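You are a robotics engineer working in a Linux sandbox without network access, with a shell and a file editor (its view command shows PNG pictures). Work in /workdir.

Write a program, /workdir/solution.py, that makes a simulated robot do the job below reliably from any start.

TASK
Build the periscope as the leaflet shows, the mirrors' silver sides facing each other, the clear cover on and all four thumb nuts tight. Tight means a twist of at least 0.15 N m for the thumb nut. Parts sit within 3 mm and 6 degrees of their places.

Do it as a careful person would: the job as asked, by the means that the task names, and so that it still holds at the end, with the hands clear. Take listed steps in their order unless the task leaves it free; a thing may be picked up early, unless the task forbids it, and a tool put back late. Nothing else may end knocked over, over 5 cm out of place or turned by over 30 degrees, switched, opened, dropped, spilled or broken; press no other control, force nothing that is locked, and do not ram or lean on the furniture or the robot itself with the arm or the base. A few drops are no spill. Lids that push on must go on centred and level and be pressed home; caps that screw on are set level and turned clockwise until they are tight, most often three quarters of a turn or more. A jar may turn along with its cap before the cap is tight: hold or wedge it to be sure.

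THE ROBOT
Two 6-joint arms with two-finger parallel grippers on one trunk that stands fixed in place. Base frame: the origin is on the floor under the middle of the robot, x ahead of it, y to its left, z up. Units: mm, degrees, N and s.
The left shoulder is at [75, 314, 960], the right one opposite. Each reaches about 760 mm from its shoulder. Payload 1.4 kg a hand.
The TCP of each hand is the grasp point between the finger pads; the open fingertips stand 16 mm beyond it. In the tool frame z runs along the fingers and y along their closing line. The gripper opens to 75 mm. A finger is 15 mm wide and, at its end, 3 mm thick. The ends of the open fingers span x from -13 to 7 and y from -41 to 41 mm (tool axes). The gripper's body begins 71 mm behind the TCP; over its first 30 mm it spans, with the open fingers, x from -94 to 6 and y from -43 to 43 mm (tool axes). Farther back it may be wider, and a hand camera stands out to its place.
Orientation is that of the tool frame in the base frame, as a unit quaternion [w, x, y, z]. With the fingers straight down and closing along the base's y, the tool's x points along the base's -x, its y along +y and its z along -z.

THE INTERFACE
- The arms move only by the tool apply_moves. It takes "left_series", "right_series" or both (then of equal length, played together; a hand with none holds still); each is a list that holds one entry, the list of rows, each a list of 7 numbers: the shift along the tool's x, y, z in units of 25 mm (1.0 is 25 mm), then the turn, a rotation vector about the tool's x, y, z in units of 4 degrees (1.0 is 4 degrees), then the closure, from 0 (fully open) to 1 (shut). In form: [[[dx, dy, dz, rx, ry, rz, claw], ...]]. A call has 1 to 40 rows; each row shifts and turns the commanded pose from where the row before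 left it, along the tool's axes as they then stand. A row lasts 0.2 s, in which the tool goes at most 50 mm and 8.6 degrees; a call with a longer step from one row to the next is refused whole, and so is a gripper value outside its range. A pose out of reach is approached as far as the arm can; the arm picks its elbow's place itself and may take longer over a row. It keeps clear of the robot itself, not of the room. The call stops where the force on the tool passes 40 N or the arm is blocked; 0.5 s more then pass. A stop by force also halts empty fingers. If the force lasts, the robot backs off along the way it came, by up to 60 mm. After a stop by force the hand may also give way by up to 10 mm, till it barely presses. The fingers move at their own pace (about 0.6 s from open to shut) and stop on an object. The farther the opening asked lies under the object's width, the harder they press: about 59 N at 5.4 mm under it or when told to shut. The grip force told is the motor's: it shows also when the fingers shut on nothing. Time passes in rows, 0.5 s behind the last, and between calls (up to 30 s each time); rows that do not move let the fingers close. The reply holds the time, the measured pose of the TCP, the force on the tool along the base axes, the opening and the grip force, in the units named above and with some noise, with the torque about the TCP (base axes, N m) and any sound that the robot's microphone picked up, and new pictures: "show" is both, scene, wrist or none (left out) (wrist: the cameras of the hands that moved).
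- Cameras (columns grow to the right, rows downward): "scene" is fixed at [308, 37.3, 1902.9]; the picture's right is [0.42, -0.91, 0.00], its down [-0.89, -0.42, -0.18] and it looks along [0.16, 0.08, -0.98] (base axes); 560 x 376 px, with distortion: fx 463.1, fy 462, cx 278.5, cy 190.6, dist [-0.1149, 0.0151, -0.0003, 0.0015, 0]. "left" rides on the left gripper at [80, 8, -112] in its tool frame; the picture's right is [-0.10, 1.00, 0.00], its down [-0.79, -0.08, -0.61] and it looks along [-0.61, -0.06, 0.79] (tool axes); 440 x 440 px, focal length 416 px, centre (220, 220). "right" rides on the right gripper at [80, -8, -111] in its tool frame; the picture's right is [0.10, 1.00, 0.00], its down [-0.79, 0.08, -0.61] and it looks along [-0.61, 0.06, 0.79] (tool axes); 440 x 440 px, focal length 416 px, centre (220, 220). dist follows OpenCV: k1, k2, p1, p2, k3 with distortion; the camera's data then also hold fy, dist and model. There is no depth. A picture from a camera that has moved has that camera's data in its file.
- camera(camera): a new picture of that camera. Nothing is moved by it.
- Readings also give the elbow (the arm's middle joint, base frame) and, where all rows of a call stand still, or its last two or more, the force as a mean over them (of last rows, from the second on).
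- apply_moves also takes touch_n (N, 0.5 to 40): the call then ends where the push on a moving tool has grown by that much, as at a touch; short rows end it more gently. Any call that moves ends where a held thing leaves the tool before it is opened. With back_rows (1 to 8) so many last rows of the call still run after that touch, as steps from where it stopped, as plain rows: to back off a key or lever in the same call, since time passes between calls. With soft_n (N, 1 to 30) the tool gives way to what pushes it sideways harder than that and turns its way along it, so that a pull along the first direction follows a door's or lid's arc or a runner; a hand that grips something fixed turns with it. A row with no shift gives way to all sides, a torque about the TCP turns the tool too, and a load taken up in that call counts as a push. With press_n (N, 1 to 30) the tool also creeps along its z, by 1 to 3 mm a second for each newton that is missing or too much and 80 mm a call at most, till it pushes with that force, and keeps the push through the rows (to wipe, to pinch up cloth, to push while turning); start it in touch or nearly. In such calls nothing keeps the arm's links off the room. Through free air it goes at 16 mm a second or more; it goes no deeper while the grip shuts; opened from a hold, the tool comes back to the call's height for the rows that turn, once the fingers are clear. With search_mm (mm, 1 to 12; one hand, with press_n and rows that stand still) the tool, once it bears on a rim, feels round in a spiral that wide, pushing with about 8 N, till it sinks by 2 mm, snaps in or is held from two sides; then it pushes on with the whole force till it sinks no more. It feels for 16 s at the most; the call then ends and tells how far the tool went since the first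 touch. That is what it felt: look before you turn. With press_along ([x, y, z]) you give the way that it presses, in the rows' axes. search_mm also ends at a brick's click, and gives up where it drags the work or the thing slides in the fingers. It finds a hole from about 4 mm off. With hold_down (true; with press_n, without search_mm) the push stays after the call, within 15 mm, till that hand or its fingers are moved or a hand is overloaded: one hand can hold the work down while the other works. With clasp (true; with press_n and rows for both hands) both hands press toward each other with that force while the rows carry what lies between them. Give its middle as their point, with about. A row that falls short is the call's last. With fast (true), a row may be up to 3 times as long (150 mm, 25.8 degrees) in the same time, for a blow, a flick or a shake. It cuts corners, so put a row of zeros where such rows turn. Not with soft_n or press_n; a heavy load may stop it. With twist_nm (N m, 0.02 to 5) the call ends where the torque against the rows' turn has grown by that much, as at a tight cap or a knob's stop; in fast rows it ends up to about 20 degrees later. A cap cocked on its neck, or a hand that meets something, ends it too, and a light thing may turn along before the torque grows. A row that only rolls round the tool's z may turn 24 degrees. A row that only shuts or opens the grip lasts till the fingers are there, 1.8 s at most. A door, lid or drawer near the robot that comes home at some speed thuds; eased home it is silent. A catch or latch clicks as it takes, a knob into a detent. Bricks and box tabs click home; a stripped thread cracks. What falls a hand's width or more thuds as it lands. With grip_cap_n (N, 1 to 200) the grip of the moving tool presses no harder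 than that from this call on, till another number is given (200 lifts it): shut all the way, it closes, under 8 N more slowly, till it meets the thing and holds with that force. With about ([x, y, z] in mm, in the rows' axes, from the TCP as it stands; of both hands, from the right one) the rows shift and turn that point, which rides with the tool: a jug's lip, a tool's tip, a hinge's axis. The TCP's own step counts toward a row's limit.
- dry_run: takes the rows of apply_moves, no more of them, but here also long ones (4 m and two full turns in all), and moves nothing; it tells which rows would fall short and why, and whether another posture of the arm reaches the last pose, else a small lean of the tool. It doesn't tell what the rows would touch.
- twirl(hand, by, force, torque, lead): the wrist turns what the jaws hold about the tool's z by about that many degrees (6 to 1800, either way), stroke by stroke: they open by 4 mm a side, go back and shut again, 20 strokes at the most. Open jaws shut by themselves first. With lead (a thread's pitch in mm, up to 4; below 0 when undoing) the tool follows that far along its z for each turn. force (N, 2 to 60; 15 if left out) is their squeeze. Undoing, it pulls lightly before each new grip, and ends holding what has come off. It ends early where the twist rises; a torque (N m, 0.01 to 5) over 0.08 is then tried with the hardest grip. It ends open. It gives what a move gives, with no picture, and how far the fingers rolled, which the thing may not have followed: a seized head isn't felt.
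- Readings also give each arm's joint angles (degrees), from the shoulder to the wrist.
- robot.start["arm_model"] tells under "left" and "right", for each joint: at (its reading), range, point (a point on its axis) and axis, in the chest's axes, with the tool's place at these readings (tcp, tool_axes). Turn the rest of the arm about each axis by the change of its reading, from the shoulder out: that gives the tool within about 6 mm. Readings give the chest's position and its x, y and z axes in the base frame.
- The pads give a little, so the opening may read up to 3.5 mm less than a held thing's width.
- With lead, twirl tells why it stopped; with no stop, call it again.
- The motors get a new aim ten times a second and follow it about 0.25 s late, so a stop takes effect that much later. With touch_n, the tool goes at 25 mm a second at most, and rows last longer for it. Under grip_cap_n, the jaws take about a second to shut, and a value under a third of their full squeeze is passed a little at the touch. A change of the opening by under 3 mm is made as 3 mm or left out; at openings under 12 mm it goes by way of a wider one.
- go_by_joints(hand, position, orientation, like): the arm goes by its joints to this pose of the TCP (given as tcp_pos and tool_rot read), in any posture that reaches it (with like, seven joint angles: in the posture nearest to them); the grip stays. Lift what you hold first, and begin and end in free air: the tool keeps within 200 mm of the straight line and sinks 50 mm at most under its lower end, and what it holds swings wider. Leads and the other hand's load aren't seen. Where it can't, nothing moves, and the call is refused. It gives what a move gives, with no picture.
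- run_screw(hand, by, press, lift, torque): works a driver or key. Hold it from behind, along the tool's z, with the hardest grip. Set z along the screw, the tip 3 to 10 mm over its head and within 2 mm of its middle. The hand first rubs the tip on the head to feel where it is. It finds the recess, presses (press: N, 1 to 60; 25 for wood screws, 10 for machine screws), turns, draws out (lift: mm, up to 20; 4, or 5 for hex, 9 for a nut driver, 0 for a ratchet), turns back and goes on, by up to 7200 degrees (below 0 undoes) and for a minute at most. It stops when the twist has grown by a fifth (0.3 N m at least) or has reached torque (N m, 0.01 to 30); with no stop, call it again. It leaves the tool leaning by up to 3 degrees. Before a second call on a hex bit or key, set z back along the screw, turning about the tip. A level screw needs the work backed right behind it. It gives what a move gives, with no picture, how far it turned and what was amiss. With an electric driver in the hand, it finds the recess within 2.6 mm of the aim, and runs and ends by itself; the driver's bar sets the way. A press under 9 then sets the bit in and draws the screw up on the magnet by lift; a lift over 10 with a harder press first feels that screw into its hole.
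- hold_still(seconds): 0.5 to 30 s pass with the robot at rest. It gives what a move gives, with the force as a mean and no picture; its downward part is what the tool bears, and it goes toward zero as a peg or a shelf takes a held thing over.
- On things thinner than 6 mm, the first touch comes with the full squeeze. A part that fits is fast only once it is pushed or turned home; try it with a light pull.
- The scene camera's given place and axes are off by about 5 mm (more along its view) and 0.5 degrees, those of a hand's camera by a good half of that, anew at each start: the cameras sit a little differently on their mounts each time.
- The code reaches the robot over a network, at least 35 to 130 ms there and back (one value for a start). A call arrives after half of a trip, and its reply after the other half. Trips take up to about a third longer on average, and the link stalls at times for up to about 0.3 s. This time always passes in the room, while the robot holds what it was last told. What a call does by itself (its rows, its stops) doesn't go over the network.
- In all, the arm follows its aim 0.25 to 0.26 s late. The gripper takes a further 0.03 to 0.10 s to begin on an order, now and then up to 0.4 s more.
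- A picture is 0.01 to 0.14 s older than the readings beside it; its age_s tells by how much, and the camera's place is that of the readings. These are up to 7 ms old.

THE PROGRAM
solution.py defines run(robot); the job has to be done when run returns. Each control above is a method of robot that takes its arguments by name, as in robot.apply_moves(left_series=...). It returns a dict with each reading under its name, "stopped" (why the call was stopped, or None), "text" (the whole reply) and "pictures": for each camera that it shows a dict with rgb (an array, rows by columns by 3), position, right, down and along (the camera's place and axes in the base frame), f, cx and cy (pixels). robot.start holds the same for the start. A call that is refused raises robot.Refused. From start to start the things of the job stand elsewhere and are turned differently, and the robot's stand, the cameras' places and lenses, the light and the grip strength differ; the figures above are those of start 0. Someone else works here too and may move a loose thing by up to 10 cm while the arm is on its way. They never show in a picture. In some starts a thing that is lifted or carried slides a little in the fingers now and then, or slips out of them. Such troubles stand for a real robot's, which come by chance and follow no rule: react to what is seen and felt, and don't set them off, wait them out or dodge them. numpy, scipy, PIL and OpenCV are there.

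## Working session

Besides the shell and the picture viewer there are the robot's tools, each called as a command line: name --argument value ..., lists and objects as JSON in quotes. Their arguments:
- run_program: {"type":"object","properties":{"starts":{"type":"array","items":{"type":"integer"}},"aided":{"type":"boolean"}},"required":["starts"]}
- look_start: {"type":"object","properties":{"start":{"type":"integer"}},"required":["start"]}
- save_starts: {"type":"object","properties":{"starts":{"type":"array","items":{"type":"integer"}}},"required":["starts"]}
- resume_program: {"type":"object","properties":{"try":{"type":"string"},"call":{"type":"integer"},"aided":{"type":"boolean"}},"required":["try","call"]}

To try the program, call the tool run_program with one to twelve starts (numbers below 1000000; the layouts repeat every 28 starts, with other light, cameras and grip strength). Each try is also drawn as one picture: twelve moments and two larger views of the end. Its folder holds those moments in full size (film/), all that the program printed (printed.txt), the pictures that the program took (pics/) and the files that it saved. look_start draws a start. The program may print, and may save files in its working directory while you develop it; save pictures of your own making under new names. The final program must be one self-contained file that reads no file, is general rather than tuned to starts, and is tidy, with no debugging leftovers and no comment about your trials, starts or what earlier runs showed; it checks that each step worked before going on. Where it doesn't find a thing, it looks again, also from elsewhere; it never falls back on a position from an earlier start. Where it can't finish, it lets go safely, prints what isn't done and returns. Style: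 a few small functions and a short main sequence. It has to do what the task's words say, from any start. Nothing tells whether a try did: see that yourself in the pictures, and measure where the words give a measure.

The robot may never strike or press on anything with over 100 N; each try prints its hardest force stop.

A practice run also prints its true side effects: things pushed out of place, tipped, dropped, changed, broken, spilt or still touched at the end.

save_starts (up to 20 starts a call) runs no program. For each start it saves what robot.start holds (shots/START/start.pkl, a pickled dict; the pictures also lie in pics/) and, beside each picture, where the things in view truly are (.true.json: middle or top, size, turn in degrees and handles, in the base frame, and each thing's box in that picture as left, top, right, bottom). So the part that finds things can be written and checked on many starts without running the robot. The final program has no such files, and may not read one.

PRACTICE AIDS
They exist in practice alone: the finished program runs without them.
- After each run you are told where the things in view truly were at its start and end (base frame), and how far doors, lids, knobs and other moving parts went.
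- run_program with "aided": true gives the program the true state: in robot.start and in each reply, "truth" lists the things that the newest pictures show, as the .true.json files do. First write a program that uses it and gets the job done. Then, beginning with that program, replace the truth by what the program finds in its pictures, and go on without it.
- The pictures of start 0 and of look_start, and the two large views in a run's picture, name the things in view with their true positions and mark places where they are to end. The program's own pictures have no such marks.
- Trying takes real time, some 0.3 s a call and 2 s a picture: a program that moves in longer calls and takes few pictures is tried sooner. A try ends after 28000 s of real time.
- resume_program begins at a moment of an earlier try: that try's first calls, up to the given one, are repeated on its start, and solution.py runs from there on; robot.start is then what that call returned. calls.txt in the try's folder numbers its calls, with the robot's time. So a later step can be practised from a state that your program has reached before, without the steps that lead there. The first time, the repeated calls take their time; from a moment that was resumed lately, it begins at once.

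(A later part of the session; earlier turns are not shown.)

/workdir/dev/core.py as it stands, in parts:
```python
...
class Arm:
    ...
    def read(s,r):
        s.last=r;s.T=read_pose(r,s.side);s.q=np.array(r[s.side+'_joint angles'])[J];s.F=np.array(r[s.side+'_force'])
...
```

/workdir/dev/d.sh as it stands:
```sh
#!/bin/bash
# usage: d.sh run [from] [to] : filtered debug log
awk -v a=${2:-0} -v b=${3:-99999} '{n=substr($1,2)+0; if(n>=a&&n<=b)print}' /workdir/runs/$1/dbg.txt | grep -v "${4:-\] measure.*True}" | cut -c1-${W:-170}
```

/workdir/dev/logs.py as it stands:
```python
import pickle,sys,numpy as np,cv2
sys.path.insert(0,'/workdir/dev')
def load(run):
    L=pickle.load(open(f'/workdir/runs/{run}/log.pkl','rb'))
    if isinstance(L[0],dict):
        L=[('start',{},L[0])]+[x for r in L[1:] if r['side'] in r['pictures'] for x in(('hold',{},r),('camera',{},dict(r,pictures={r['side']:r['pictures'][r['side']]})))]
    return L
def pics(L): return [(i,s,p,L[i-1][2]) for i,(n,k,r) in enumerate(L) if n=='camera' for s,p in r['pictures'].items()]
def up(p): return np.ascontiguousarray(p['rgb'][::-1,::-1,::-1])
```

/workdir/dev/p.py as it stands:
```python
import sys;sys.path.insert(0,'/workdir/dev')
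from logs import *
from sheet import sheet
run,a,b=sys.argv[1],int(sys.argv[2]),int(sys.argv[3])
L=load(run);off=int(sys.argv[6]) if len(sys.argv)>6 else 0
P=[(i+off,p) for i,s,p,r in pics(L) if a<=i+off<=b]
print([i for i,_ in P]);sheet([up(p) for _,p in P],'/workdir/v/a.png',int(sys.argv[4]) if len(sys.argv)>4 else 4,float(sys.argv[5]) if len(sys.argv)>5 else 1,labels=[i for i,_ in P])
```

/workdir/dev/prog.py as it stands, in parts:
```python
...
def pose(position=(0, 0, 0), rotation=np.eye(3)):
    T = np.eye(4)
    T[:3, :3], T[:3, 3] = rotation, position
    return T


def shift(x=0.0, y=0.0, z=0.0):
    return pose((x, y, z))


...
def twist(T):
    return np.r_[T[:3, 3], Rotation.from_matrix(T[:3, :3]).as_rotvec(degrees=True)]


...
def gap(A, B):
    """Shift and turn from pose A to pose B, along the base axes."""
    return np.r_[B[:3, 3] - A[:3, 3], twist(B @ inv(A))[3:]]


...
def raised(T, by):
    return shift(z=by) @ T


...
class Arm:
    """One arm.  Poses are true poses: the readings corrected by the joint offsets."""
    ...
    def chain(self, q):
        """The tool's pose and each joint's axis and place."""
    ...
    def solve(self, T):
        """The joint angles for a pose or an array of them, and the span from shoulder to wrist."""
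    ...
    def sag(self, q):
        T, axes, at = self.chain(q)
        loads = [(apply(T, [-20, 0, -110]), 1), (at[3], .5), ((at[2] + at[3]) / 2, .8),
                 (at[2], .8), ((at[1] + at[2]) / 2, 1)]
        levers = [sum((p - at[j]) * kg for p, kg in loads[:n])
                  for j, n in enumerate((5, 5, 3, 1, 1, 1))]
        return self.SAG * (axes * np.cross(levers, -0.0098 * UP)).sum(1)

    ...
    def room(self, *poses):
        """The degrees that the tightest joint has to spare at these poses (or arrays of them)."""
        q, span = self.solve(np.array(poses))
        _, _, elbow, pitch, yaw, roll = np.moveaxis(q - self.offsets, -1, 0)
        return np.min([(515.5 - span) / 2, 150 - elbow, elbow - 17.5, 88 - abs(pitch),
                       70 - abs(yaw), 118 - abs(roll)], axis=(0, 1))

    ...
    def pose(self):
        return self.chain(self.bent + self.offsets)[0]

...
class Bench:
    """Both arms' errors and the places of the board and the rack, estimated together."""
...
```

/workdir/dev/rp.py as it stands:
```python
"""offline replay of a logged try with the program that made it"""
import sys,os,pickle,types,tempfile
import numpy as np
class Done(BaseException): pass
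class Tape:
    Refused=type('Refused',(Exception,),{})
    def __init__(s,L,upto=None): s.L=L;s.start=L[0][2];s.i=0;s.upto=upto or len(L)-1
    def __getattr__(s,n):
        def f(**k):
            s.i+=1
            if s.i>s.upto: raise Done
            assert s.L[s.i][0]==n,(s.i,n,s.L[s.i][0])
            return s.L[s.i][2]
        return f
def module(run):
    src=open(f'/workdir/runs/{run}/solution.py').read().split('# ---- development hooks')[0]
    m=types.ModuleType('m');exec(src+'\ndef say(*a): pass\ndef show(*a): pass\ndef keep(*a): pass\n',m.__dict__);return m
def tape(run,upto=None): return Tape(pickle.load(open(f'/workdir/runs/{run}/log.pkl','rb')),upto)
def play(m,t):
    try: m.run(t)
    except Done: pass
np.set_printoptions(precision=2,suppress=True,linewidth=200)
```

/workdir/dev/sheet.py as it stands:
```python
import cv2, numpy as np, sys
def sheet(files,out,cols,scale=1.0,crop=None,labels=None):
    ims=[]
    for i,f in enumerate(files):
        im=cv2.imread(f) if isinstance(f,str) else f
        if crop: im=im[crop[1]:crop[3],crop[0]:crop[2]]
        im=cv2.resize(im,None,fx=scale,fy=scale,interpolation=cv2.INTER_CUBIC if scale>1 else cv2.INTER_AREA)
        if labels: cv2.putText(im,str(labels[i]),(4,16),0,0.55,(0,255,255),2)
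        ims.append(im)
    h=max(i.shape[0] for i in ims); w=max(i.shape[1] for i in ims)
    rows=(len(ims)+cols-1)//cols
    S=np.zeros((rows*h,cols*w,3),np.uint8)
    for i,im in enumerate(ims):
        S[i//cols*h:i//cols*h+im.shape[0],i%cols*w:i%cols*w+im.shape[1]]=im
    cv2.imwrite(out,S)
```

View /workdir/v/a.png

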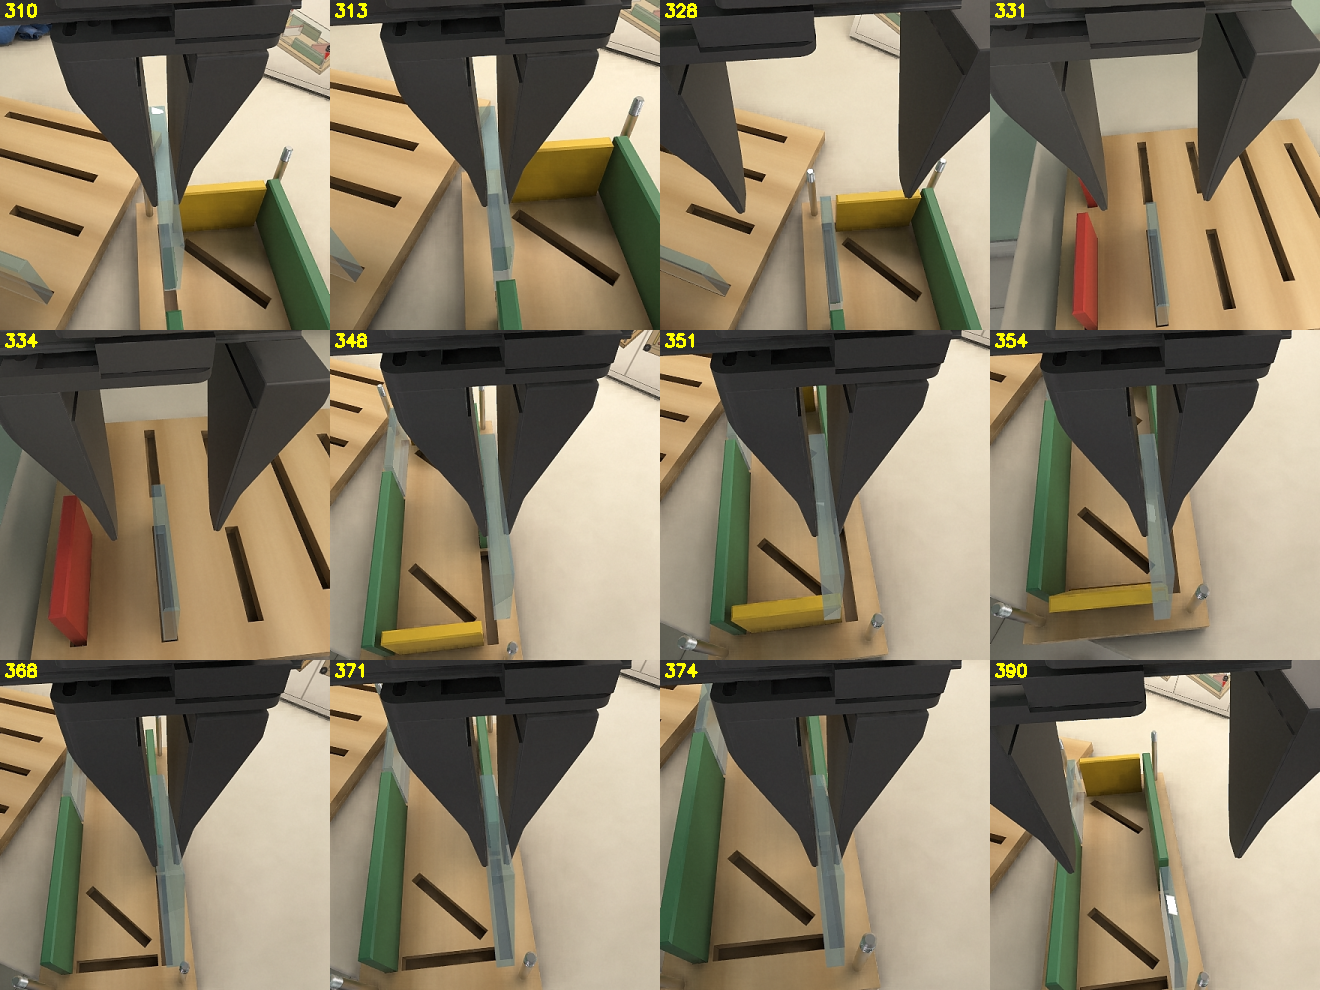

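```bash
cd /workdir; awk '$1>=343 && $1<=359' runs/030_start174/calls2.txt | cut -c1-170; cd dev; cat > r18.py <<'EOF'
import sys
from rp import *
run=sys.argv[1];lo=int(sys.argv[2])
m=module(run);t=tape(run,int(sys.argv[3]))
ap=m.approach;ins=m.insert
def f(bench,arm,tray,T,heights,held=None):
    if t.i>=lo:
        print(t.i,'approach',tray.name,'room',[round(float(arm.room(m.raised(tray.pose@T,h))),1) for h in (0,22,65,100)],'q',arm.solve(tray.pose@T))
        G[:]=[tray,T]
    return ap(bench,arm,tray,T,heights,held)
G=[]
m.approach=f
pl=m.Arm.play
def p(self,path,*a,**k):
    r=pl(self,path,*a,**k)
    if G and t.i>=lo:
        goal=G[0].seen@G[1];cmd=self.chain(self.solve(path[-1])[0]+self.sag(self.solve(path[-1])[0])+self.offsets)[0]
        print(t.i,'cmd',m.twist(m.inv(goal)@cmd),'is',m.twist(m.inv(goal)@self.pose),self.q.round())
    return r
m.Arm.play=p
play(m,t)
EOF
python r18.py 030_start174 343 357
```

```text
343 482.1 apply_moves l {} [423.7, 177.6, 814.2] F [-0.6, 0.5, -2.3] M [0.01, -0.01, 0.03] op 7.1 55.3  
344 483.7 apply_moves l {} [424.5, 176.9, 900.3] F [-1.2, -0.3, -1.1] M [-0.04, -0.03, 0.02] op 7.1 54.7  
345 486.5 apply_moves l {} [381.4, -71.7, 912.7] F [-5.4, 4.4, -2.5] M [-0.15, -0.17, 0.04] op 7.1 55.3  
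346 487.3 apply_moves l {} [373.9, -68.1, 907.6] F [5.3, -3.5, 0.0] M [-0.14, -0.22, 0.02] op 7.1 54.7  
349 489.8 apply_moves l {} [360.2, -58.1, 874.5] F [-2.1, 2.1, -1.0] M [0.01, -0.01, 0.03] op 7.1 55.0  
352 492.2 apply_moves l {} [352.6, -61.8, 853.3] F [5.1, 1.9, 23.4] M [0.06, 0.34, -0.01] op 7.1 55.1  
355 494.6 apply_moves l {} [349.8, -60.7, 846.7] F [6.3, 4.2, 29.2] M [0.09, 0.46, -0.05] op 7.1 55.0  
356 496.4 apply_moves l {} [347.8, -61.5, 838.5] F [7.5, 6.0, 30.6] M [-0.03, 0.64, -0.12] op 7.2 54.7  
357 499.4 apply_moves l {} [350.9, -70.9, 827.1] F [1.7, 3.3, 14.1] M [-0.11, 0.56, -0.06] op 7.1 55.0  
358 502.0 apply_moves l {} [359.8, -71.5, 820.2] F [0.2, 0.2, 13.6] M [0.28, -0.18, -0.02] op 7.1 54.5  ['heard: thud']
359 504.7 apply_moves l {} [366.1, -72.3, 812.1] F [4.9, -3.7, 6.7] M [0.17, -0.16, -0.04] op 7.1 55.1  
set_part: the grip missed
344 approach board room [20.6, 18.5, 13.0, 6.6] q (array([-42.04,  57.63,  60.25,  63.92,   4.67, -68.89]), np.float64(474.3626866149681))
345 cmd [  8.73   0.16 -99.57  -0.04   0.04  -0.  ] is [   3.74   -9.13 -101.88    1.85   -1.18   -0.45] [-42.  56.  40.  81.   7. -67.]
346 cmd [  8.73   0.16 -99.57  -0.04   0.04  -0.  ] is [  8.39  -2.54 -96.84   0.35  -0.02   0.21] [-42.  55.  41.  81.   8. -66.]
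349 cmd [  5.92   0.26 -64.68  -0.03   0.01  -0.  ] is [ 11.18  11.73 -63.36  -2.74   0.89   0.2 ] [-42.  54.  52.  75.   8. -66.]
352 cmd [  2.01   0.19 -21.82  -0.04   0.01  -0.  ] is [ 17.12  11.77 -41.53  -1.11   4.58  -0.37] [-42.  53.  59.  69.  12. -66.]
355 cmd [  0.23   0.3  -11.84  -0.08   1.09   0.09] is [ 18.89  12.86 -38.02  -0.59   7.23  -0.38] [-41.  54.  61.  67.  14. -65.]
356 cmd [-0.68  0.31 -1.37 -0.08  1.09  0.09] is [ 20.29  12.99 -29.62  -0.39   7.87  -0.42] [-41.  54.  62.  66.  15. -65.]
357 cmd [ -0.68 -13.23  -1.38  -0.08   1.09   0.09] is [ 20.49   3.32 -18.26  -1.9    7.57   0.18] [-42.  59.  55.  69.  14. -65.]
```

```bash
cd /workdir/dev; cat > r19.py <<'EOF'
import sys,re
from rp import *
for run in sys.argv[1:]:
    txt=open(f'/workdir/runs/{run}/dbg.txt').read();end=re.findall(r'\[(\d+)\] DONE the mirror in groove 8',txt)
    m=module(run);t=tape(run,int(end[0]) if end else None)
    ap=m.approach;G=[]
    def f(bench,arm,tray,T,heights,held=None):
        G[:]=[tray,T,[]]
        try: return ap(bench,arm,tray,T,heights,held)
        finally:
            if held is not None: print(run[-3:],t.i,' | '.join('%5.1f %5.1f %4.0f r%4.1f F%3.0f'%tuple(e) for e in G[2]),flush=True)
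            G[:]=[]
    m.approach=f
    me=m.Bench.measure
    def g(self,view,tray,*a,**k):
        r=me(self,view,tray,*a,**k)
        if G:
            P=view.arm.pose@m.shift(z=50);Q=tray.seen@G[1]@m.shift(z=50)
            d=m.gap(Q,P);y=Q[:3,1];x=np.cross(y,[0,0,1]);G[2].append([d[:3]@x,d[:3]@y,d[2],d[3:]@x,view.arm.force[2]])
        return r
    m.Bench.measure=g
    play(m,t)
EOF
export OMP_NUM_THREADS=1 OPENBLAS_NUM_THREADS=1; (python r19.py 030_start174 030_start197 030_start173 030_start179 030_start183 > /tmp/a1.txt 2>&1 &) ; (python r19.py 030_start195 030_start177 030_start171 030_start180 030_start181 > /tmp/a2.txt 2>&1 &); cd ..; W=140 dev/d.sh 030_start181 100 205 'estimate|TIME' | cut -c1-150 | tail -32; grep -n -B3 -A1 'left the tool' runs/030_start181/calls2.txt | cut -c1-200; python dev/p.py 030_start181 95 201 4 0.7
```

```text
[102] measure l board True [132, 143] [ 456.03   83.93 -105.44] d [-1.11 -0.98 -0.19] local [-1.25 -1.08 -0.62 -0.17  0.24  0.09]
[105] measure l board True [133, 135] [ 455.82   83.84 -105.41] d [-0.21 -0.09  0.03] local [-0.83 -0.32 -0.51 -0.07  0.19  0.12]
[106]   ! apply_moves {} stopped in row 3 (left hand): the held thing left the tool; the commanded pose is now the measured one ['stopped in
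[106] FAILED set_part (0,) the left hand lost what it carried
[113] measure l rack True [278, 280] [491.37 344.76   0.57] d [ 0.06 -1.38 -0.27] local [ 0.33 -0.09  0.62  0.13 -0.13 -0.05]
[116] measure l rack True [263, 287] [491.18 345.2    0.63] d [-0.19  0.44  0.06] local [ 0.46  0.87  0.3   0.16 -0.15  0.07]
[119] measure l board True [235, 335] [ 455.58   84.03 -105.36] d [-0.09  0.    0.05] local [-0.9   0.45 -0.53  0.12  0.22  0.14]
[122] measure l board True [142, 479] [ 455.52   83.92 -105.34] d [-0.06 -0.11  0.01] local [-0.32 -0.64 -0.39 -0.11  0.07  0.03]
[122] FAILED set_part (0,) the end wall has fallen and does not stand where it could be taken again
[129] measure l rack True [271, 278] [491.   345.2    0.64] d [-0.1  -0.02  0.02] local [-0.    0.43  0.26  0.18 -0.08  0.04]
[132] measure l rack True [256, 278] [490.89 345.34   0.67] d [-0.11  0.14  0.03] local [ 0.11  0.61  0.13  0.1  -0.06  0.06]
[135] measure l board True [245, 340] [ 455.41   84.03 -105.31] d [-0.03  0.02  0.03] local [-0.59  0.15 -0.47  0.01  0.16  0.12]
[138] measure l board True [70, 470] [ 455.39   84.03 -105.3 ] d [-0.02  0.    0.01] local [-0.04 -0.31 -0.26 -0.09  0.01  0.07]
[141] measure l board True [97, 185] [ 455.44   83.72 -105.4 ] d [ 0.04 -0.31 -0.1 ] local [-0.91 -1.88 -0.42 -0.15  0.18 -0.22]
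[144] measure l board True [104, 217] [ 455.34   83.54 -105.46] d [-0.09 -0.18 -0.06] local [-1.12 -1.44 -0.2  -0.06  0.09 -0.09]
[155] FAILED set_part (0,) the grip missed
[162] measure l board True [97, 196] [ 455.5    83.35 -105.47] d [ 0.16 -0.19 -0.01] local [ 0.5  -0.75  0.25 -0.11 -0.06 -0.  ]
[165] measure l board True [109, 225] [ 455.47   83.36 -105.48] d [-0.03  0.01 -0.01] local [-0.5  -0.04  0.06 -0.09  0.03  0.04]
[178] FAILED set_part (0,) the grip missed
[183] measure l board True [96, 186] [ 455.51   83.25 -105.52] d [ 0.04 -0.11 -0.04] local [-0.44 -1.14 -0.41 -0.1   0.13 -0.16]
[186] measure l board True [104, 209] [ 455.49   83.37 -105.5 ] d [-0.02  0.11  0.02] local [-0.02  0.88 -0.38 -0.02  0.08  0.07]
[196] FAILED set_part (0,) the grip missed
53-99 160.7 apply_moves l {} [499.8, 393.1, 895.8] F [-0.3, 0.0, -1.8] M [-0.01, -0.05, -0.02] op 7.1 54.9  
54-100 165.5 apply_moves l {} [426.3, -23.3, 902.3] F [-5.2, 4.6, -1.7] M [-0.02, -0.03, 0.01] op 7.0 54.9  
55-103 167.9 apply_moves l {} [425.7, -25.0, 869.4] F [-0.2, 0.0, 1.2] M [0.04, 0.01, -0.01] op 7.0 55.6  
56:106 170.2 apply_moves l {} [425.9, -24.0, 826.4] F [0.2, -0.6, 1.1] M [0.06, 0.02, 0.05] op 0.0 42.3 stopped in row 3 (left hand): the held thing left the tool; the commanded pose is now the measur
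57-107 171.4 apply_moves l {'grip_cap_n': 200} [426.0, -23.9, 826.7] F [0.0, -0.2, -0.5] M [-0.02, 0.02, 0.04] op 14.0 0.1  
[102, 105, 113, 116, 119, 122, 129, 132, 135, 138, 141, 144, 162, 165, 183, 186]
```

View /workdir/v/a.png

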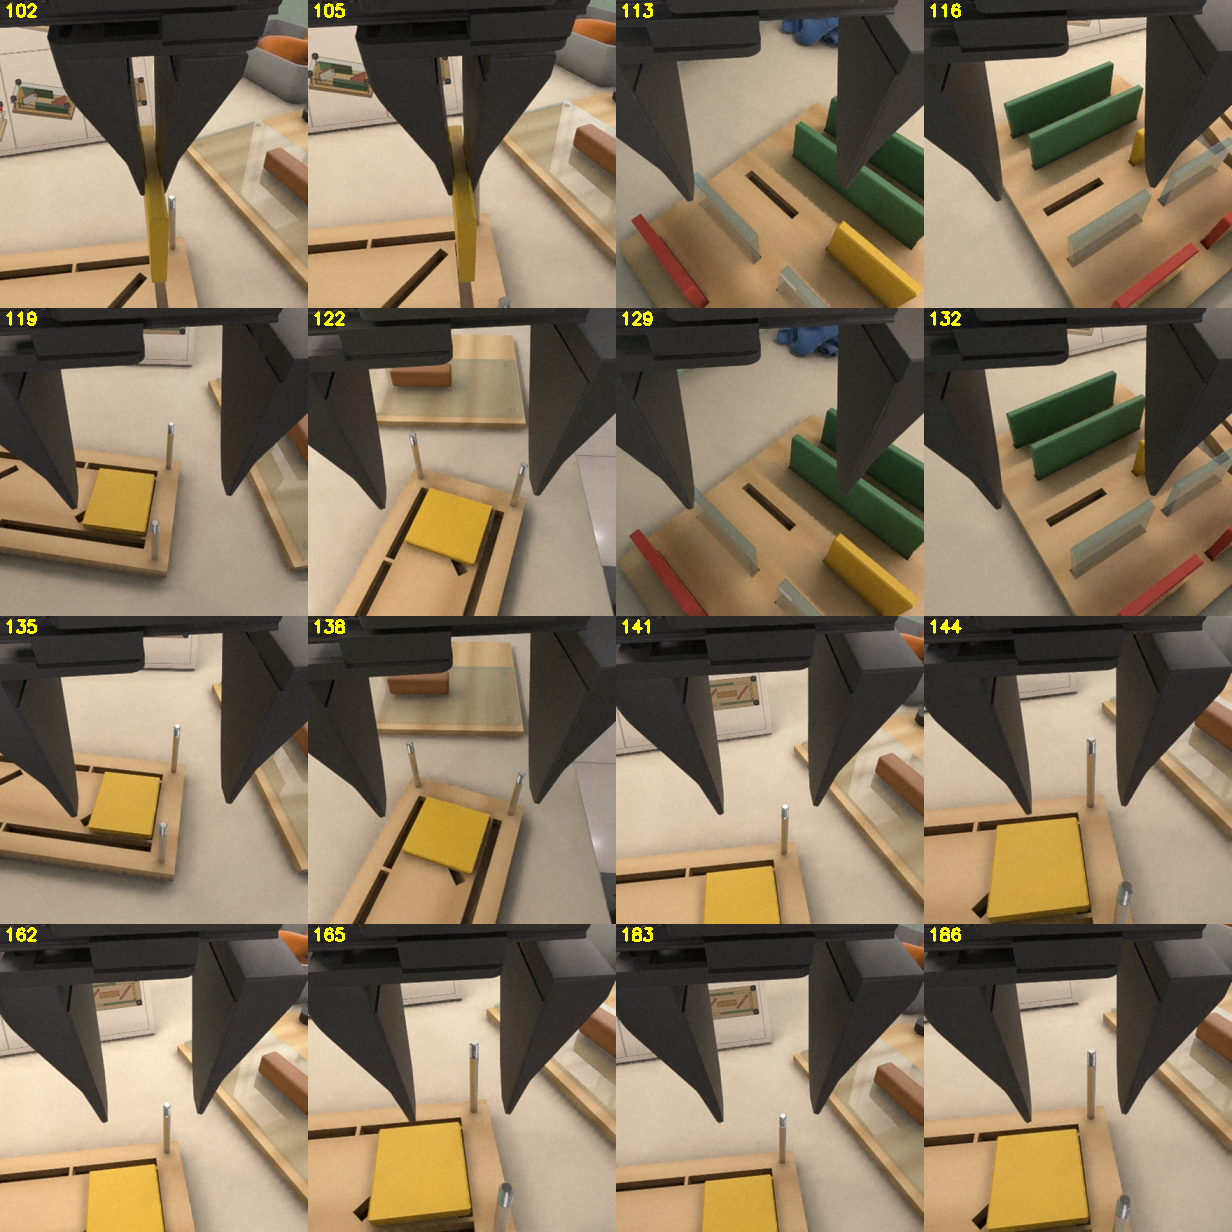

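```bash
cd /workdir; for r in runs/*_start*; do if [ -f $r/calls2.txt ]; then n=$(grep -c 'left the tool' $r/calls2.txt); if [ $n -gt 0 ]; then echo "$(basename $r) $(grep 'left the tool' $r/calls2.txt | cut -c1-62 | tr '\n' ';')"; fi; fi; done; ls -d runs/*_start* | wc -l; ls -d runs/0[23]*_start* | wc -l; cat /tmp/a1.txt /tmp/a2.txt | head -70
```

```text
009_start7 36 35.0 apply_moves r {} [425.9, -398.0, 861.2] F [0.1, 0.5, -;70 92.2 apply_moves r {'twist_nm': 0.25} [466.5, -108.7, 840.6;
016_start1 617 768.8 apply_moves r {} [407.3, -180.6, 789.0] F [0.0, 0.4,;
017_start10 1396 2152.3 apply_moves r {'twist_nm': 0.2} [397.1, -172.5, 83;
020_start82 506 648.4 apply_moves r {} [495.1, -265.2, 862.6] F [0.2, 0.3,;
023_start115 1467 2227.7 apply_moves r {} [433.1, -188.2, 829.3] F [-0.9, -;
023_start116 252 349.2 apply_moves l {} [451.2, 183.5, 883.9] F [0.8, -0.5,;
030_start173 473 651.1 apply_moves r {} [547.0, -255.3, 894.0] F [-0.8, 0.6;
030_start174 1259 2005.4 apply_moves r {} [392.0, -327.1, 783.8] F [-0.3, -;
030_start181 106 170.2 apply_moves l {} [425.9, -24.0, 826.4] F [0.2, -0.6,;
99
46
```

```bash
cd /workdir; W=140 dev/d.sh 030_start174 420 745 'estimate|TIME|measure' | cut -c1-120 | grep -v 'thread [346]' | head -64; python dev/p.py 030_start174 460 745 5 0.6
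```

```text
[420]   corner [-1.   0.  -3.5  0. ] [-7.76 -0.18  7.63  0.62  1.84  0.17] [-4.5  2.   7.8]
[420]   feet [5.47 5.39 7.66 7.58]
[422] insert False board 6
[425] measure l board True [132, 158] [421.78  27.19  26.07] d [ 0.31 -0.94 -0.14] local [ 0.06 -0.15  0.35 -0.03 -0.01 
[428] measure l board True [112, 141] [422.05  27.68  26.15] d [0.27 0.49 0.08] local [ 0.32  0.34  0.38 -0.04 -0.08  0.
[431] measure l board True [104, 130] [421.85  28.13  26.19] d [-0.19  0.44  0.04] local [-0.37  0.89 -0.63  0.1   0.   
[431]    estimate 1.4486639297324098 [-0.72  0.22 -1.94 -0.14  1.71  0.12]
[431]    estimate 1.4871855628651962 [-0.85  0.21 -1.97 -0.09  1.87  0.11]
[431]    estimate 1.205515695800099 [-3.97 -0.3   3.25  0.01 -2.39 -0.16]
[431] in hand mirror [-0.85  0.21 -1.94 -0.09  1.71  0.11]
[438]   corner [4.  0.  3.5 5. ] [ 2.27  3.32  7.94  0.55 -4.58 -0.17] [-0.6  2.2  7.4]
[439]   corner [-6.   0.   6.5  5. ] [-4.86  2.69  8.34  0.2  -4.85 -0.26] [0.4 3.8 7. ]
[440]   corner [-1.   0.  -3.5  0. ] [-2.97  2.22  6.63  0.09  0.29  0.52] [-3.4  1.8 16.5]
[440]   feet [6.39 6.38 6.64 6.62]
[442] insert False board 6
[445] measure l board True [117, 142] [422.01  27.27  26.05] d [ 0.15 -0.85 -0.14] local [ 0.03 -0.11  0.22 -0.02 -0.01 
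[448] measure l board True [121, 149] [421.78  27.19  26.08] d [-0.23 -0.09  0.03] local [-0.14 -0.18  0.23 -0.06 -0.02 
[451] measure l board True [99, 125] [421.48  27.43  26.09] d [-0.3   0.24  0.01] local [-0.49  0.46 -0.15  0.02 -0.01  
[451]    estimate 1.4649006567852028 [-0.68  0.22 -1.9  -0.08  2.33  0.11]
[451]    estimate 1.4843019646691913 [-0.73  0.22 -2.02 -0.06  2.47  0.11]
[451]    estimate 1.293488218825258 [-0.5   0.22 -2.1  -0.07  2.27  0.11]
[451] in hand mirror [-0.68  0.22 -2.02 -0.07  2.33  0.11]
[458]   corner [4.  0.  3.5 5. ] [ 4.11  2.56  7.91  0.17 -4.91 -0.26] [0.7 0.  5.8]
[459]   corner [-6.   0.   6.5  5. ] [-2.85  1.27  8.1   0.17 -5.29 -0.43] [-4.3  4.3  2.7]
[460]   corner [-1.   0.  -3.5  0. ] [ 1.21  0.02 -1.46  0.04 -0.54 -0.02] [ 0.7 -0.5  3.9]
[460]   feet [-0.78 -0.78 -1.46 -1.46]
[463] insert True board 6
[466] measure l board True [189, 223] [422.66  28.6   26.15] d [1.18 1.17 0.07] local [ 0.19  0.13  0.34  0.02 -0.05 -0.
[466] seating 6 [ 0.07 -0.29  0.09 -0.71 -0.02 -0.05] 0.9759036144578314
[466] DONE the mirror in groove 7
[466] TIME 630.0 137.7 real 864 cpu 53
[469] measure l rack True [291, 309] [462.94 246.56   2.27] d [-1.3  -1.37  0.26] local [-0.24  0.32  1.29  0.26 -0.01 -
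[472] measure l rack True [209, 220] [462.89 246.76   2.2 ] d [-0.05  0.2  -0.07] local [ 0.01  0.42  0.62  0.17 -0.   -
[478] grasp l [ 0.98  0.2  -0.28 -0.25 -0.16  0.17] 7.1
[484] measure l board True [94, 145] [420.98  27.56  26.17] d [-1.58 -1.13  0.01] local [-1.91 -1.6   0.06 -0.22  0.24 -
[487] measure l board True [89, 148] [420.21  27.12  26.21] d [-0.77 -0.44  0.03] local [-1.48 -1.1   0.17 -0.2   0.15  
[490] measure l board True [82, 133] [419.73  26.86  26.22] d [-0.48 -0.26  0.02] local [-1.23 -0.82 -0.06 -0.12  0.1   
[490]    estimate 1.4907927141967863 [-0.45  0.22  1.54 -0.1   0.97  0.1 ]
[490]    estimate 1.4377583598794577 [-0.37  0.22  1.52 -0.11  0.86  0.11]
[490]    estimate 1.3926012667415237 [-0.46  0.21  1.65 -0.1   0.94  0.1 ]
[490] in hand mirror [-0.45  0.22  1.54 -0.1   0.94  0.1 ]
[497]   corner [4.  0.  3.5 5. ] [ 2.76  0.76  6.17  0.26 -4.89  0.02] [-1.   1.7  1.6]
[498]   corner [-6.   0.   6.5  5. ] [-2.7   1.    6.52  0.07 -5.68  0.21] [ 2.2 -5.  -0.9]
[499]   corner [-1.   0.  -3.5  0. ] [ 0.12 -0.13  0.   -0.37 -0.31 -0.19] [-1.2  1.8  2.8]
[499]   feet [ 0.52  0.58 -0.03  0.03]
[502] insert True board 7
[505] measure l board True [138, 220] [419.33  26.07  26.  ] d [-0.4  -0.78 -0.22] local [-0.06 -0.13  0.08 -0.03  0.01 
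[505] seating 7 [ 0.08 -0.08  1.45 -0.59 -0.78  0.07] 0.9401709401709402
[505] DONE the mirror in groove 8
[505] TIME 681.5 137.7 real 942 cpu 54
[505] DONE the rack in its place
[505] TIME 681.5 137.7 real 942 cpu 54
[524] grasp r [-2.69  0.35 -1.69 -0.02  0.43  0.12] 21.7
[529] measure r board True [86, 155] [419.39  26.84  26.15] d [0.06 0.76 0.15] local [ 0.14  0.64  0.83  0.1  -0.06  0.0
[532] measure r board True [93, 145] [419.61  27.45  26.22] d [0.22 0.62 0.07] local [ 0.05  0.8   1.17  0.13 -0.04  0.0
[535] measure r board True [56, 129] [419.87  27.92  26.26] d [0.26 0.47 0.04] local [ 0.3   0.88  0.    0.02 -0.03  0.0
[535]    estimate 0.49200043279723515 [ 2.59  0.04  2.32 -0.15  0.47 -0.17]
[535]    estimate 0.4686690537329879 [ 2.52  0.04  2.34 -0.13  0.48 -0.17]
[535]    estimate 0.4966738354849617 [ 2.49  0.07  2.36 -0.12  0.51 -0.17]
[535] in hand cover [ 2.52  0.04  2.34 -0.13  0.48 -0.17]
[539]   thread 0 [-0.56 -0.6  10.64 -0.15  0.36 -0.05] [-5.5 -3.7 -3.5] [0.0, 0.01, 0.01]
[540]   thread 0 [-1.07 -0.94  7.78 -0.26  0.34 -0.08] [6.6 5.8 7.3] [-0.49, 0.49, 0.05]
[545]   thread 8 [ 3.95  0.37  3.41  0.4  -0.66 -0.52] [5.3 3.7 8.9] [-0.27, 0.29, -0.07]
[546]   thread 10 [ 5.14  0.4   3.16  0.07 -1.22 -0.56] [6.2 3.7 9.7] [-0.55, 0.5, -0.11]
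[466, 469, 472, 484, 487, 490, 505, 509, 513, 516, 529, 532, 535, 551, 554, 557, 574, 577, 580, 606, 610, 613, 624, 627, 630, 649, 652, 655, 674, 677, 680, 706, 710, 713, 726, 729, 732, 744]
```

View /workdir/v/a.png

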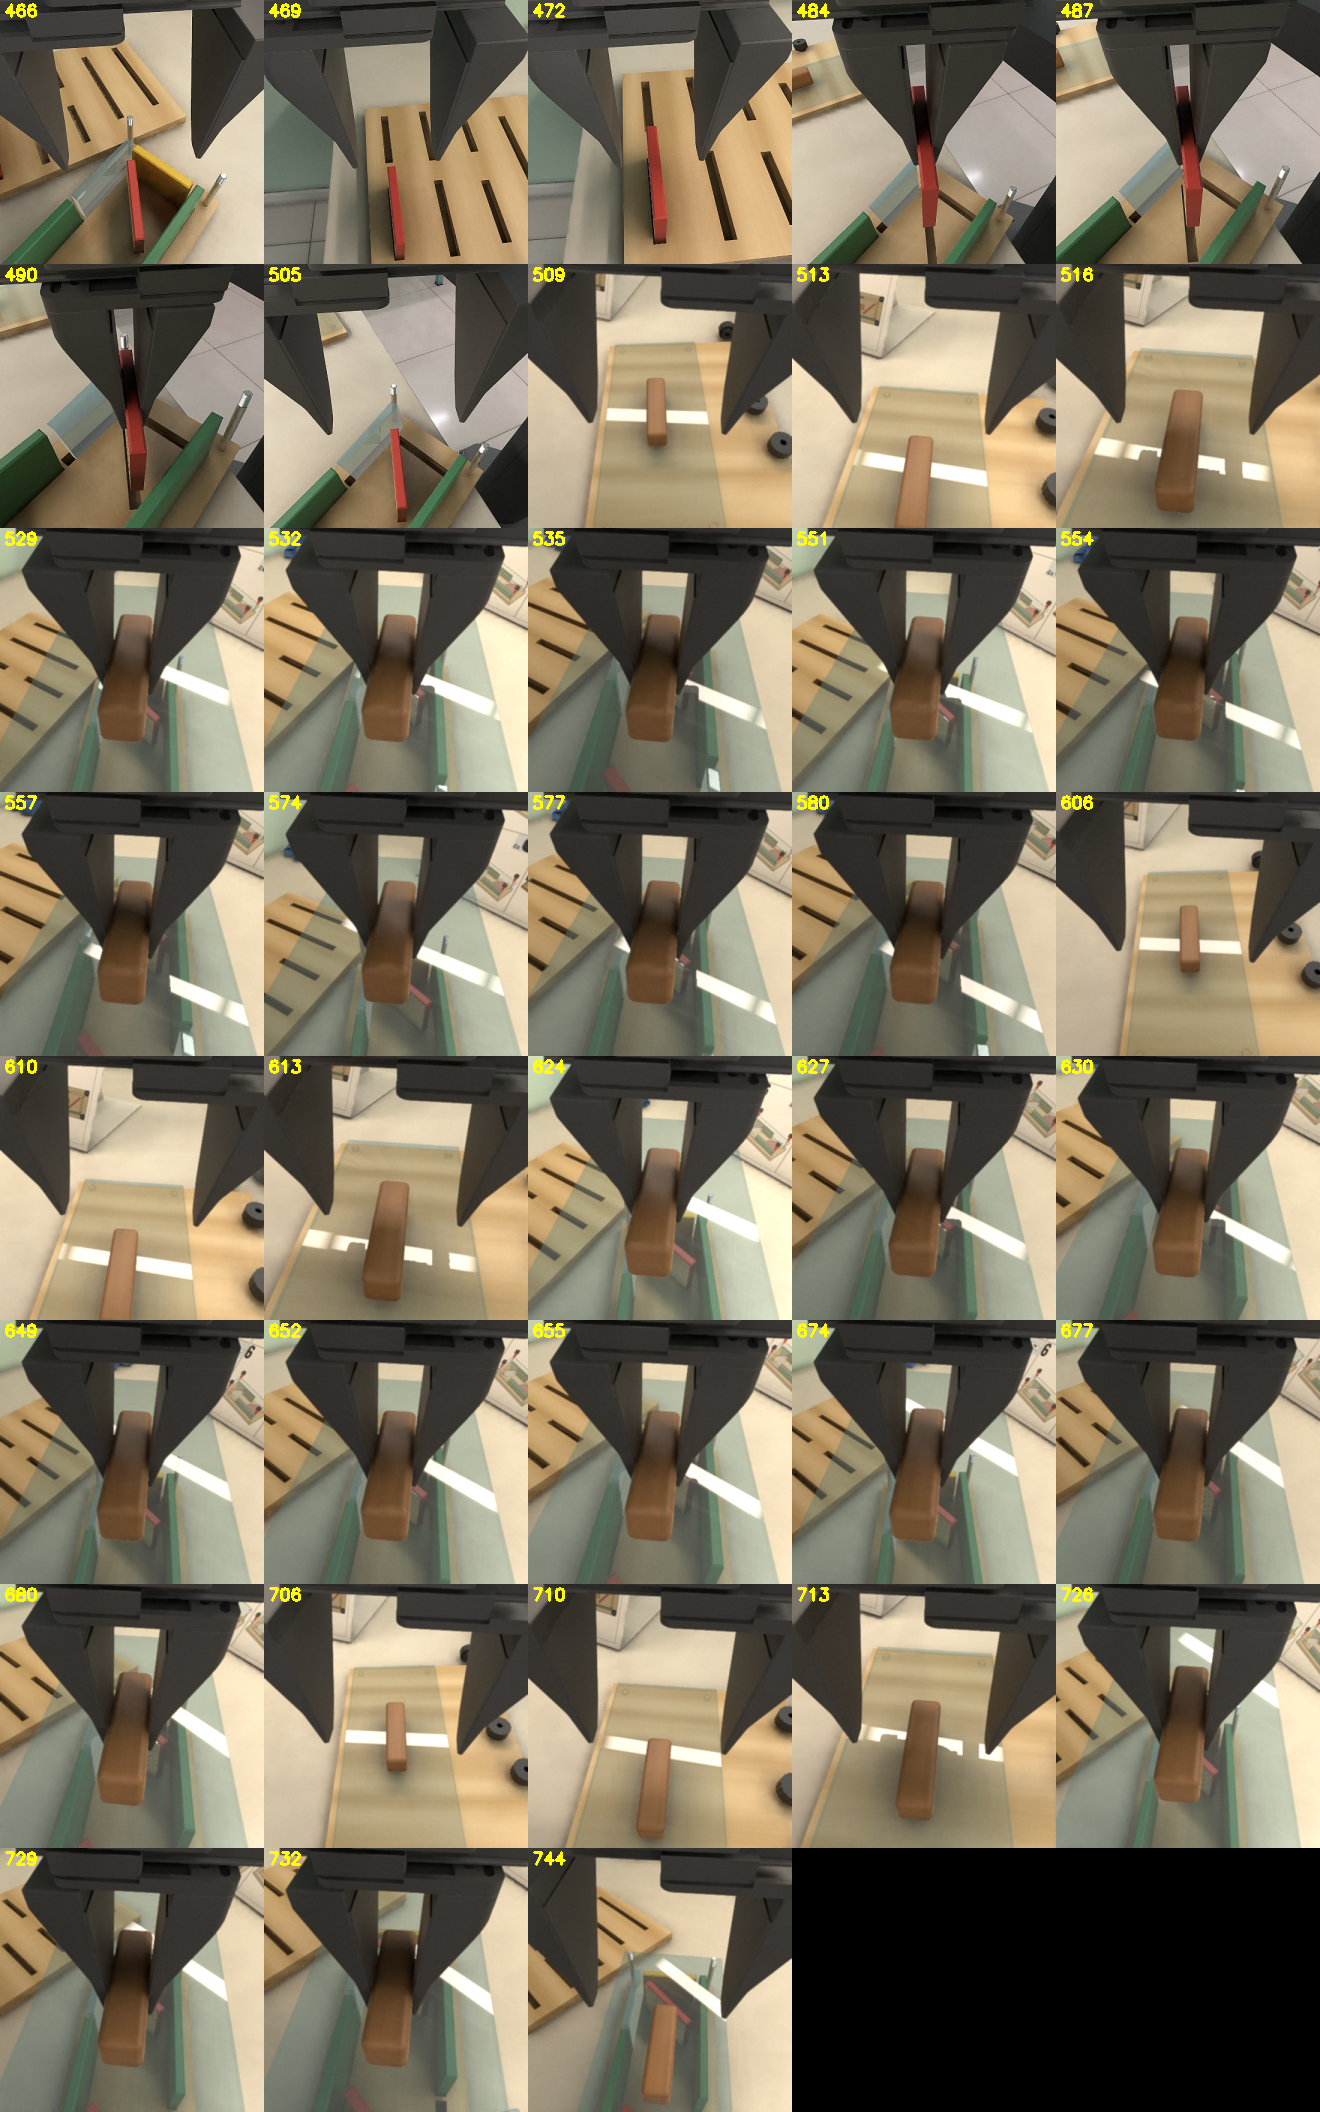

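```bash
sleep 100; cat /tmp/a1.txt /tmp/a2.txt | grep '|' | cut -c1-110 | awk '{print}' | head -90
```

```text
174 131  -1.8   1.7  101 r 0.4 F -1 |  -1.2  -2.2   66 r 0.0 F  0 |  -1.0  -2.6   25 r 0.1 F  1
174 169  -2.3   4.3  100 r 0.2 F -2 |   0.5   1.1   66 r-0.0 F  1 |  -0.5   0.6   25 r 0.0 F  1
174 206  -2.9  -0.5   95 r 0.4 F -0 |   0.3  -1.8   66 r-0.2 F  0 |  -0.2  -1.3   23 r-0.0 F  0
174 276  -1.7   2.9   99 r 0.1 F -1 |   0.9  -0.6   67 r-0.0 F  1 |   0.5  -0.7   25 r-0.1 F  1
174 313  -0.3  -3.0  103 r-0.6 F -2 |  -1.3   0.6   65 r 0.2 F -1 |  -0.4   1.3   23 r-0.1 F  1
174 354   2.6  -4.0   96 r-0.5 F -1 |  -5.2  13.3   65 r 2.6 F -2 | -17.8  11.5   47 r 0.9 F 22
174 374  -3.6  -1.8   99 r 0.8 F  1 |  -1.6   3.6   63 r 1.0 F -0 |  -1.7   3.6   25 r 0.7 F  1
174 415  -2.9   3.1  102 r 0.1 F -1 |  -0.4   2.2   63 r 0.4 F  0 |   1.4   0.3   22 r-0.2 F -0
174 431  -1.1  -1.3  101 r-0.2 F -2 |  -0.6   2.5   61 r 0.8 F -2 |  -0.8  -1.0   21 r 0.3 F -0
174 451   0.1   1.6  102 r-0.6 F -2 |   0.2   1.4   63 r 0.5 F -0 |  -0.4   1.8   23 r 0.4 F  0
174 490  -3.2   2.4  102 r 0.8 F -1 |   0.3  -0.6   67 r 0.2 F  1 |   1.2  -1.3   25 r 0.2 F  1
197 120  -1.1   2.5   99 r 0.4 F -1 |  -0.6   2.1   66 r 0.4 F  1 |  -0.3   0.4   24 r 0.4 F  0
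197 156  -2.6   0.8   99 r 0.3 F -2 |   0.4   0.8   68 r 0.3 F  1 |   0.9   0.6   24 r 0.4 F  2
197 195  -2.3   1.8   98 r-0.2 F -1 |  -0.4  -1.2   64 r-0.3 F  0 |   0.1   0.0   25 r-0.0 F  2
197 253  -0.2   1.7   97 r 0.7 F -0 |   1.4  -0.2   67 r-0.2 F  1 |   0.3  -2.3   24 r-0.1 F  0
197 293   0.6  -0.2   98 r-0.1 F -1 |   1.2   2.9   64 r 0.2 F -0 |   1.2   0.4   23 r-0.2 F -0
197 331   1.1  -0.6  100 r 0.2 F -1 |   0.8  -1.1   66 r-0.3 F  1 |   0.6  -0.2   22 r-0.6 F  0
197 365  -2.5   0.2   98 r 0.4 F -0 |  -1.0  -0.3   66 r 0.1 F  1 |  -2.7  -1.4   23 r 0.1 F  2
197 404   2.2   0.0  101 r 0.5 F -2 |   0.2  -0.9   66 r 0.0 F -1 |  -2.1  -0.5   24 r 0.1 F  1
173 103  -4.4   1.8   98 r 0.3 F  0 |  -1.6   1.4   67 r 0.1 F  0 |  -0.8  -0.0   21 r 0.3 F  0
173 141  -2.3   2.8   99 r 0.2 F  0 |   1.0   0.5   67 r 0.1 F  1 |   0.8  -0.1   23 r 0.2 F  1
173 205  -0.6   2.3   98 r 2.8 F -0 |  -0.0   1.6   67 r 0.2 F -1 |   0.6  -0.8   23 r-0.2 F  0
173 268  -0.9  -0.8   98 r 0.2 F  0 |  -0.7  -0.3   69 r-0.1 F  1 |   0.3   0.7   24 r-0.1 F  1
173 303   2.1  -2.6  101 r-3.2 F -1 |   0.3  -0.2   67 r-0.3 F  1 |  -0.1   0.2   23 r-0.4 F  1
173 339  -2.1   1.4  100 r 0.2 F -1 |  -0.2  -2.3   66 r-0.4 F  1 |  -0.6  -1.0   22 r-0.3 F  0
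173 378  -1.5   2.8  100 r 0.4 F -0 |  -1.2   0.3   66 r 0.1 F  1 |  -0.6   0.9   23 r 0.1 F  0
173 418  -2.9   0.1  101 r-0.0 F -0 |  -0.4   1.1   67 r 0.2 F  1 |   0.7   1.1   23 r 0.0 F  1
179 128  -4.5  -1.4   95 r-0.6 F  0 |  -1.0  -0.4   64 r-0.4 F  0 |   0.7   0.9   24 r 0.1 F  1
179 161  -2.7   3.0   97 r-0.1 F  0 |   1.0   0.1   65 r-0.1 F  2 |   1.1  -1.5   21 r 0.2 F  2
179 222  -3.6   2.5   98 r 0.5 F -0 |  -0.1  -1.0   66 r 0.1 F  1 |  -0.4  -1.0   22 r 0.3 F  2
179 284  -2.3   2.4   97 r 0.4 F -0 |   0.3  -0.4   67 r-0.0 F  1 |   0.8  -0.6   23 r-0.1 F  0
179 324  -0.7  -1.4  101 r-0.2 F -1 |  -2.0   0.7   65 r-0.1 F -1 |  -0.8   0.9   23 r 0.0 F  1
179 365   2.1   0.6  101 r 0.2 F -1 |  -0.4   1.0   66 r 0.4 F  1 |  -0.3   2.1   23 r 0.3 F  1
179 399  -4.5   2.6   97 r 0.4 F -0 |  -1.9   1.2   65 r 0.1 F  0 |  -0.8  -0.3   26 r-0.4 F  2
179 440  -2.2   0.8   99 r 0.1 F -0 |  -0.9   0.3   67 r 0.1 F  1 |  -0.5   1.4   24 r 0.1 F  1
195 118  -5.8   3.3   95 r-0.1 F -2 |  -0.4   0.8   67 r 0.1 F  1 |   1.1   1.2   22 r 0.2 F  1
195 153  -1.7   0.7   97 r 0.1 F  0 |   1.0  -0.2   66 r 0.1 F  1 |  -0.3  -1.5   22 r 0.3 F  2
195 214  -2.5   0.3   98 r-0.2 F -1 |  -1.5   0.3   69 r-0.2 F -1 |  -0.6  -0.8   25 r-0.2 F  0
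195 277  -0.6  -1.7   97 r 0.5 F -1 |  -1.2   1.9   65 r 0.5 F -1 |  -0.7   0.9   21 r 0.3 F  1
195 318   1.0   0.7   98 r-0.0 F -1 |  -0.1   0.7   65 r-0.0 F  1 |  -0.2   0.5   22 r 0.1 F  0
195 354   1.7  -2.0  101 r-0.1 F -2 |  -1.1   3.0   65 r 0.4 F  0 |  -0.4   2.8   24 r 0.2 F  1
195 393   2.4  -0.4  100 r 0.1 F -1 |   0.4   2.4   63 r 0.8 F -0 |  -0.3   3.4   25 r 0.4 F  2
195 432  -3.9   0.9   99 r 0.3 F -1 |  -0.5  -0.1   66 r-0.2 F -1 |   0.8   0.5   23 r 0.1 F  1
177 110  -3.7  -0.0   96 r-0.1 F  1 |  -0.9  -0.5   66 r 0.0 F -0 |   1.3   0.4   24 r 0.3 F  1
177 144  -3.2   1.3   98 r-0.2 F  0 |   0.2  -0.7   66 r 0.1 F  1 |  -0.4  -1.3   23 r 0.3 F  0
177 207  -4.8  -0.6  101 r 0.1 F  0 |  -1.2  -0.8   67 r-0.2 F  1 |  -2.0  -0.1   23 r-0.2 F  0
177 269  -1.3  -0.4  101 r-0.1 F -1 |  -1.4   0.4   66 r 0.1 F  0 |  -1.1   0.2   24 r-0.0 F  1
177 311  -0.9  -1.4  102 r-0.3 F -2 |  -3.3   1.3   65 r 0.1 F  1 |  -0.8   1.0   24 r 0.0 F  2
177 349   5.6  -4.3  102 r-2.7 F -0 |   1.5   0.1   66 r-0.3 F -1 |  -0.3  -0.3   24 r-0.2 F  0
177 389  -1.1  -3.4  102 r-3.1 F  1 |   0.6  -0.2   66 r-0.3 F  0 |   0.5  -1.6   24 r-0.4 F -0
177 430  -3.8   1.3  100 r 0.4 F -1 |  -1.3   0.7   67 r-0.1 F  2 |  -0.9   0.3   24 r-0.1 F  1
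171 115  -4.4   3.4   99 r 0.3 F -1 |  -0.9   1.6   66 r 0.0 F  1 |  -0.5   1.2   25 r 0.1 F  2
171 151   4.1  -1.7  100 r-0.2 F  0 |  -0.8  -3.6   64 r-0.1 F  1 |  -0.6  -2.8   22 r 0.1 F  0
171 196  -1.9  -2.0  102 r-0.5 F -1 |  -1.3   0.6   64 r 0.1 F -0 |  -0.3   1.0   23 r 0.1 F  0
171 233   1.1  -1.5   97 r-0.1 F -1 |   0.8   0.8   67 r 0.2 F  1 |  -0.0   1.6   23 r 0.3 F  1
171 275   0.8  -2.9   98 r-3.0 F  0 |   0.5   0.3   67 r 0.3 F  1 |   0.9   1.7   22 r 0.3 F  1
171 308  -1.7  -1.3   99 r 0.2 F  1 |  -2.6   0.2   64 r 0.3 F -0 |  -0.8   1.4   24 r 0.1 F  0
171 345  -3.5  -0.9  100 r 0.2 F -2 |  -1.1  -1.0   65 r-0.2 F  0 |  -0.9  -1.3   23 r-0.0 F  1
171 381   0.5   1.6  102 r 0.2 F -2 |  -0.5  -2.5   62 r-0.5 F  0 |   0.0  -1.2   23 r-0.0 F  0
180 107  -2.1   1.3  101 r 0.0 F -1 |  -1.4   1.2   65 r 0.1 F -1 |   0.4   1.6   22 r-0.1 F  0
180 145   0.4  -1.9  101 r 0.1 F -1 |  -0.4   0.3   66 r 0.0 F  1 |   0.2   0.5   24 r 0.2 F  1
180 181  -1.0   2.4   99 r 0.3 F -0 |  -0.9  -0.1   67 r 0.0 F  1 |  -0.2   0.6   25 r 0.1 F  0
180 219  -4.3  -2.3   98 r-0.2 F -1 |  -1.3  -0.8   68 r-0.1 F  1 |  -0.5  -0.4   24 r-0.2 F  0
180 261  -0.7   1.6  101 r 0.3 F -1 |  -0.8  -1.4   65 r-0.0 F  1 |  -0.5  -1.3   21 r-0.1 F  0
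180 302   1.5   1.5  100 r-0.0 F -1 |  -0.8  -1.1   65 r 0.1 F -1 |   0.6   0.5   23 r 0.1 F  1
180 336  -2.3  -3.1  104 r-0.3 F -1 |  -0.8  -1.6   66 r-0.1 F  0 |  -1.6  -1.7   21 r 0.1 F  0
180 378   1.9   1.9  101 r 0.2 F  0 |  -0.9   0.4   67 r 0.1 F  1 |   0.2   0.3   23 r 0.1 F  1
```

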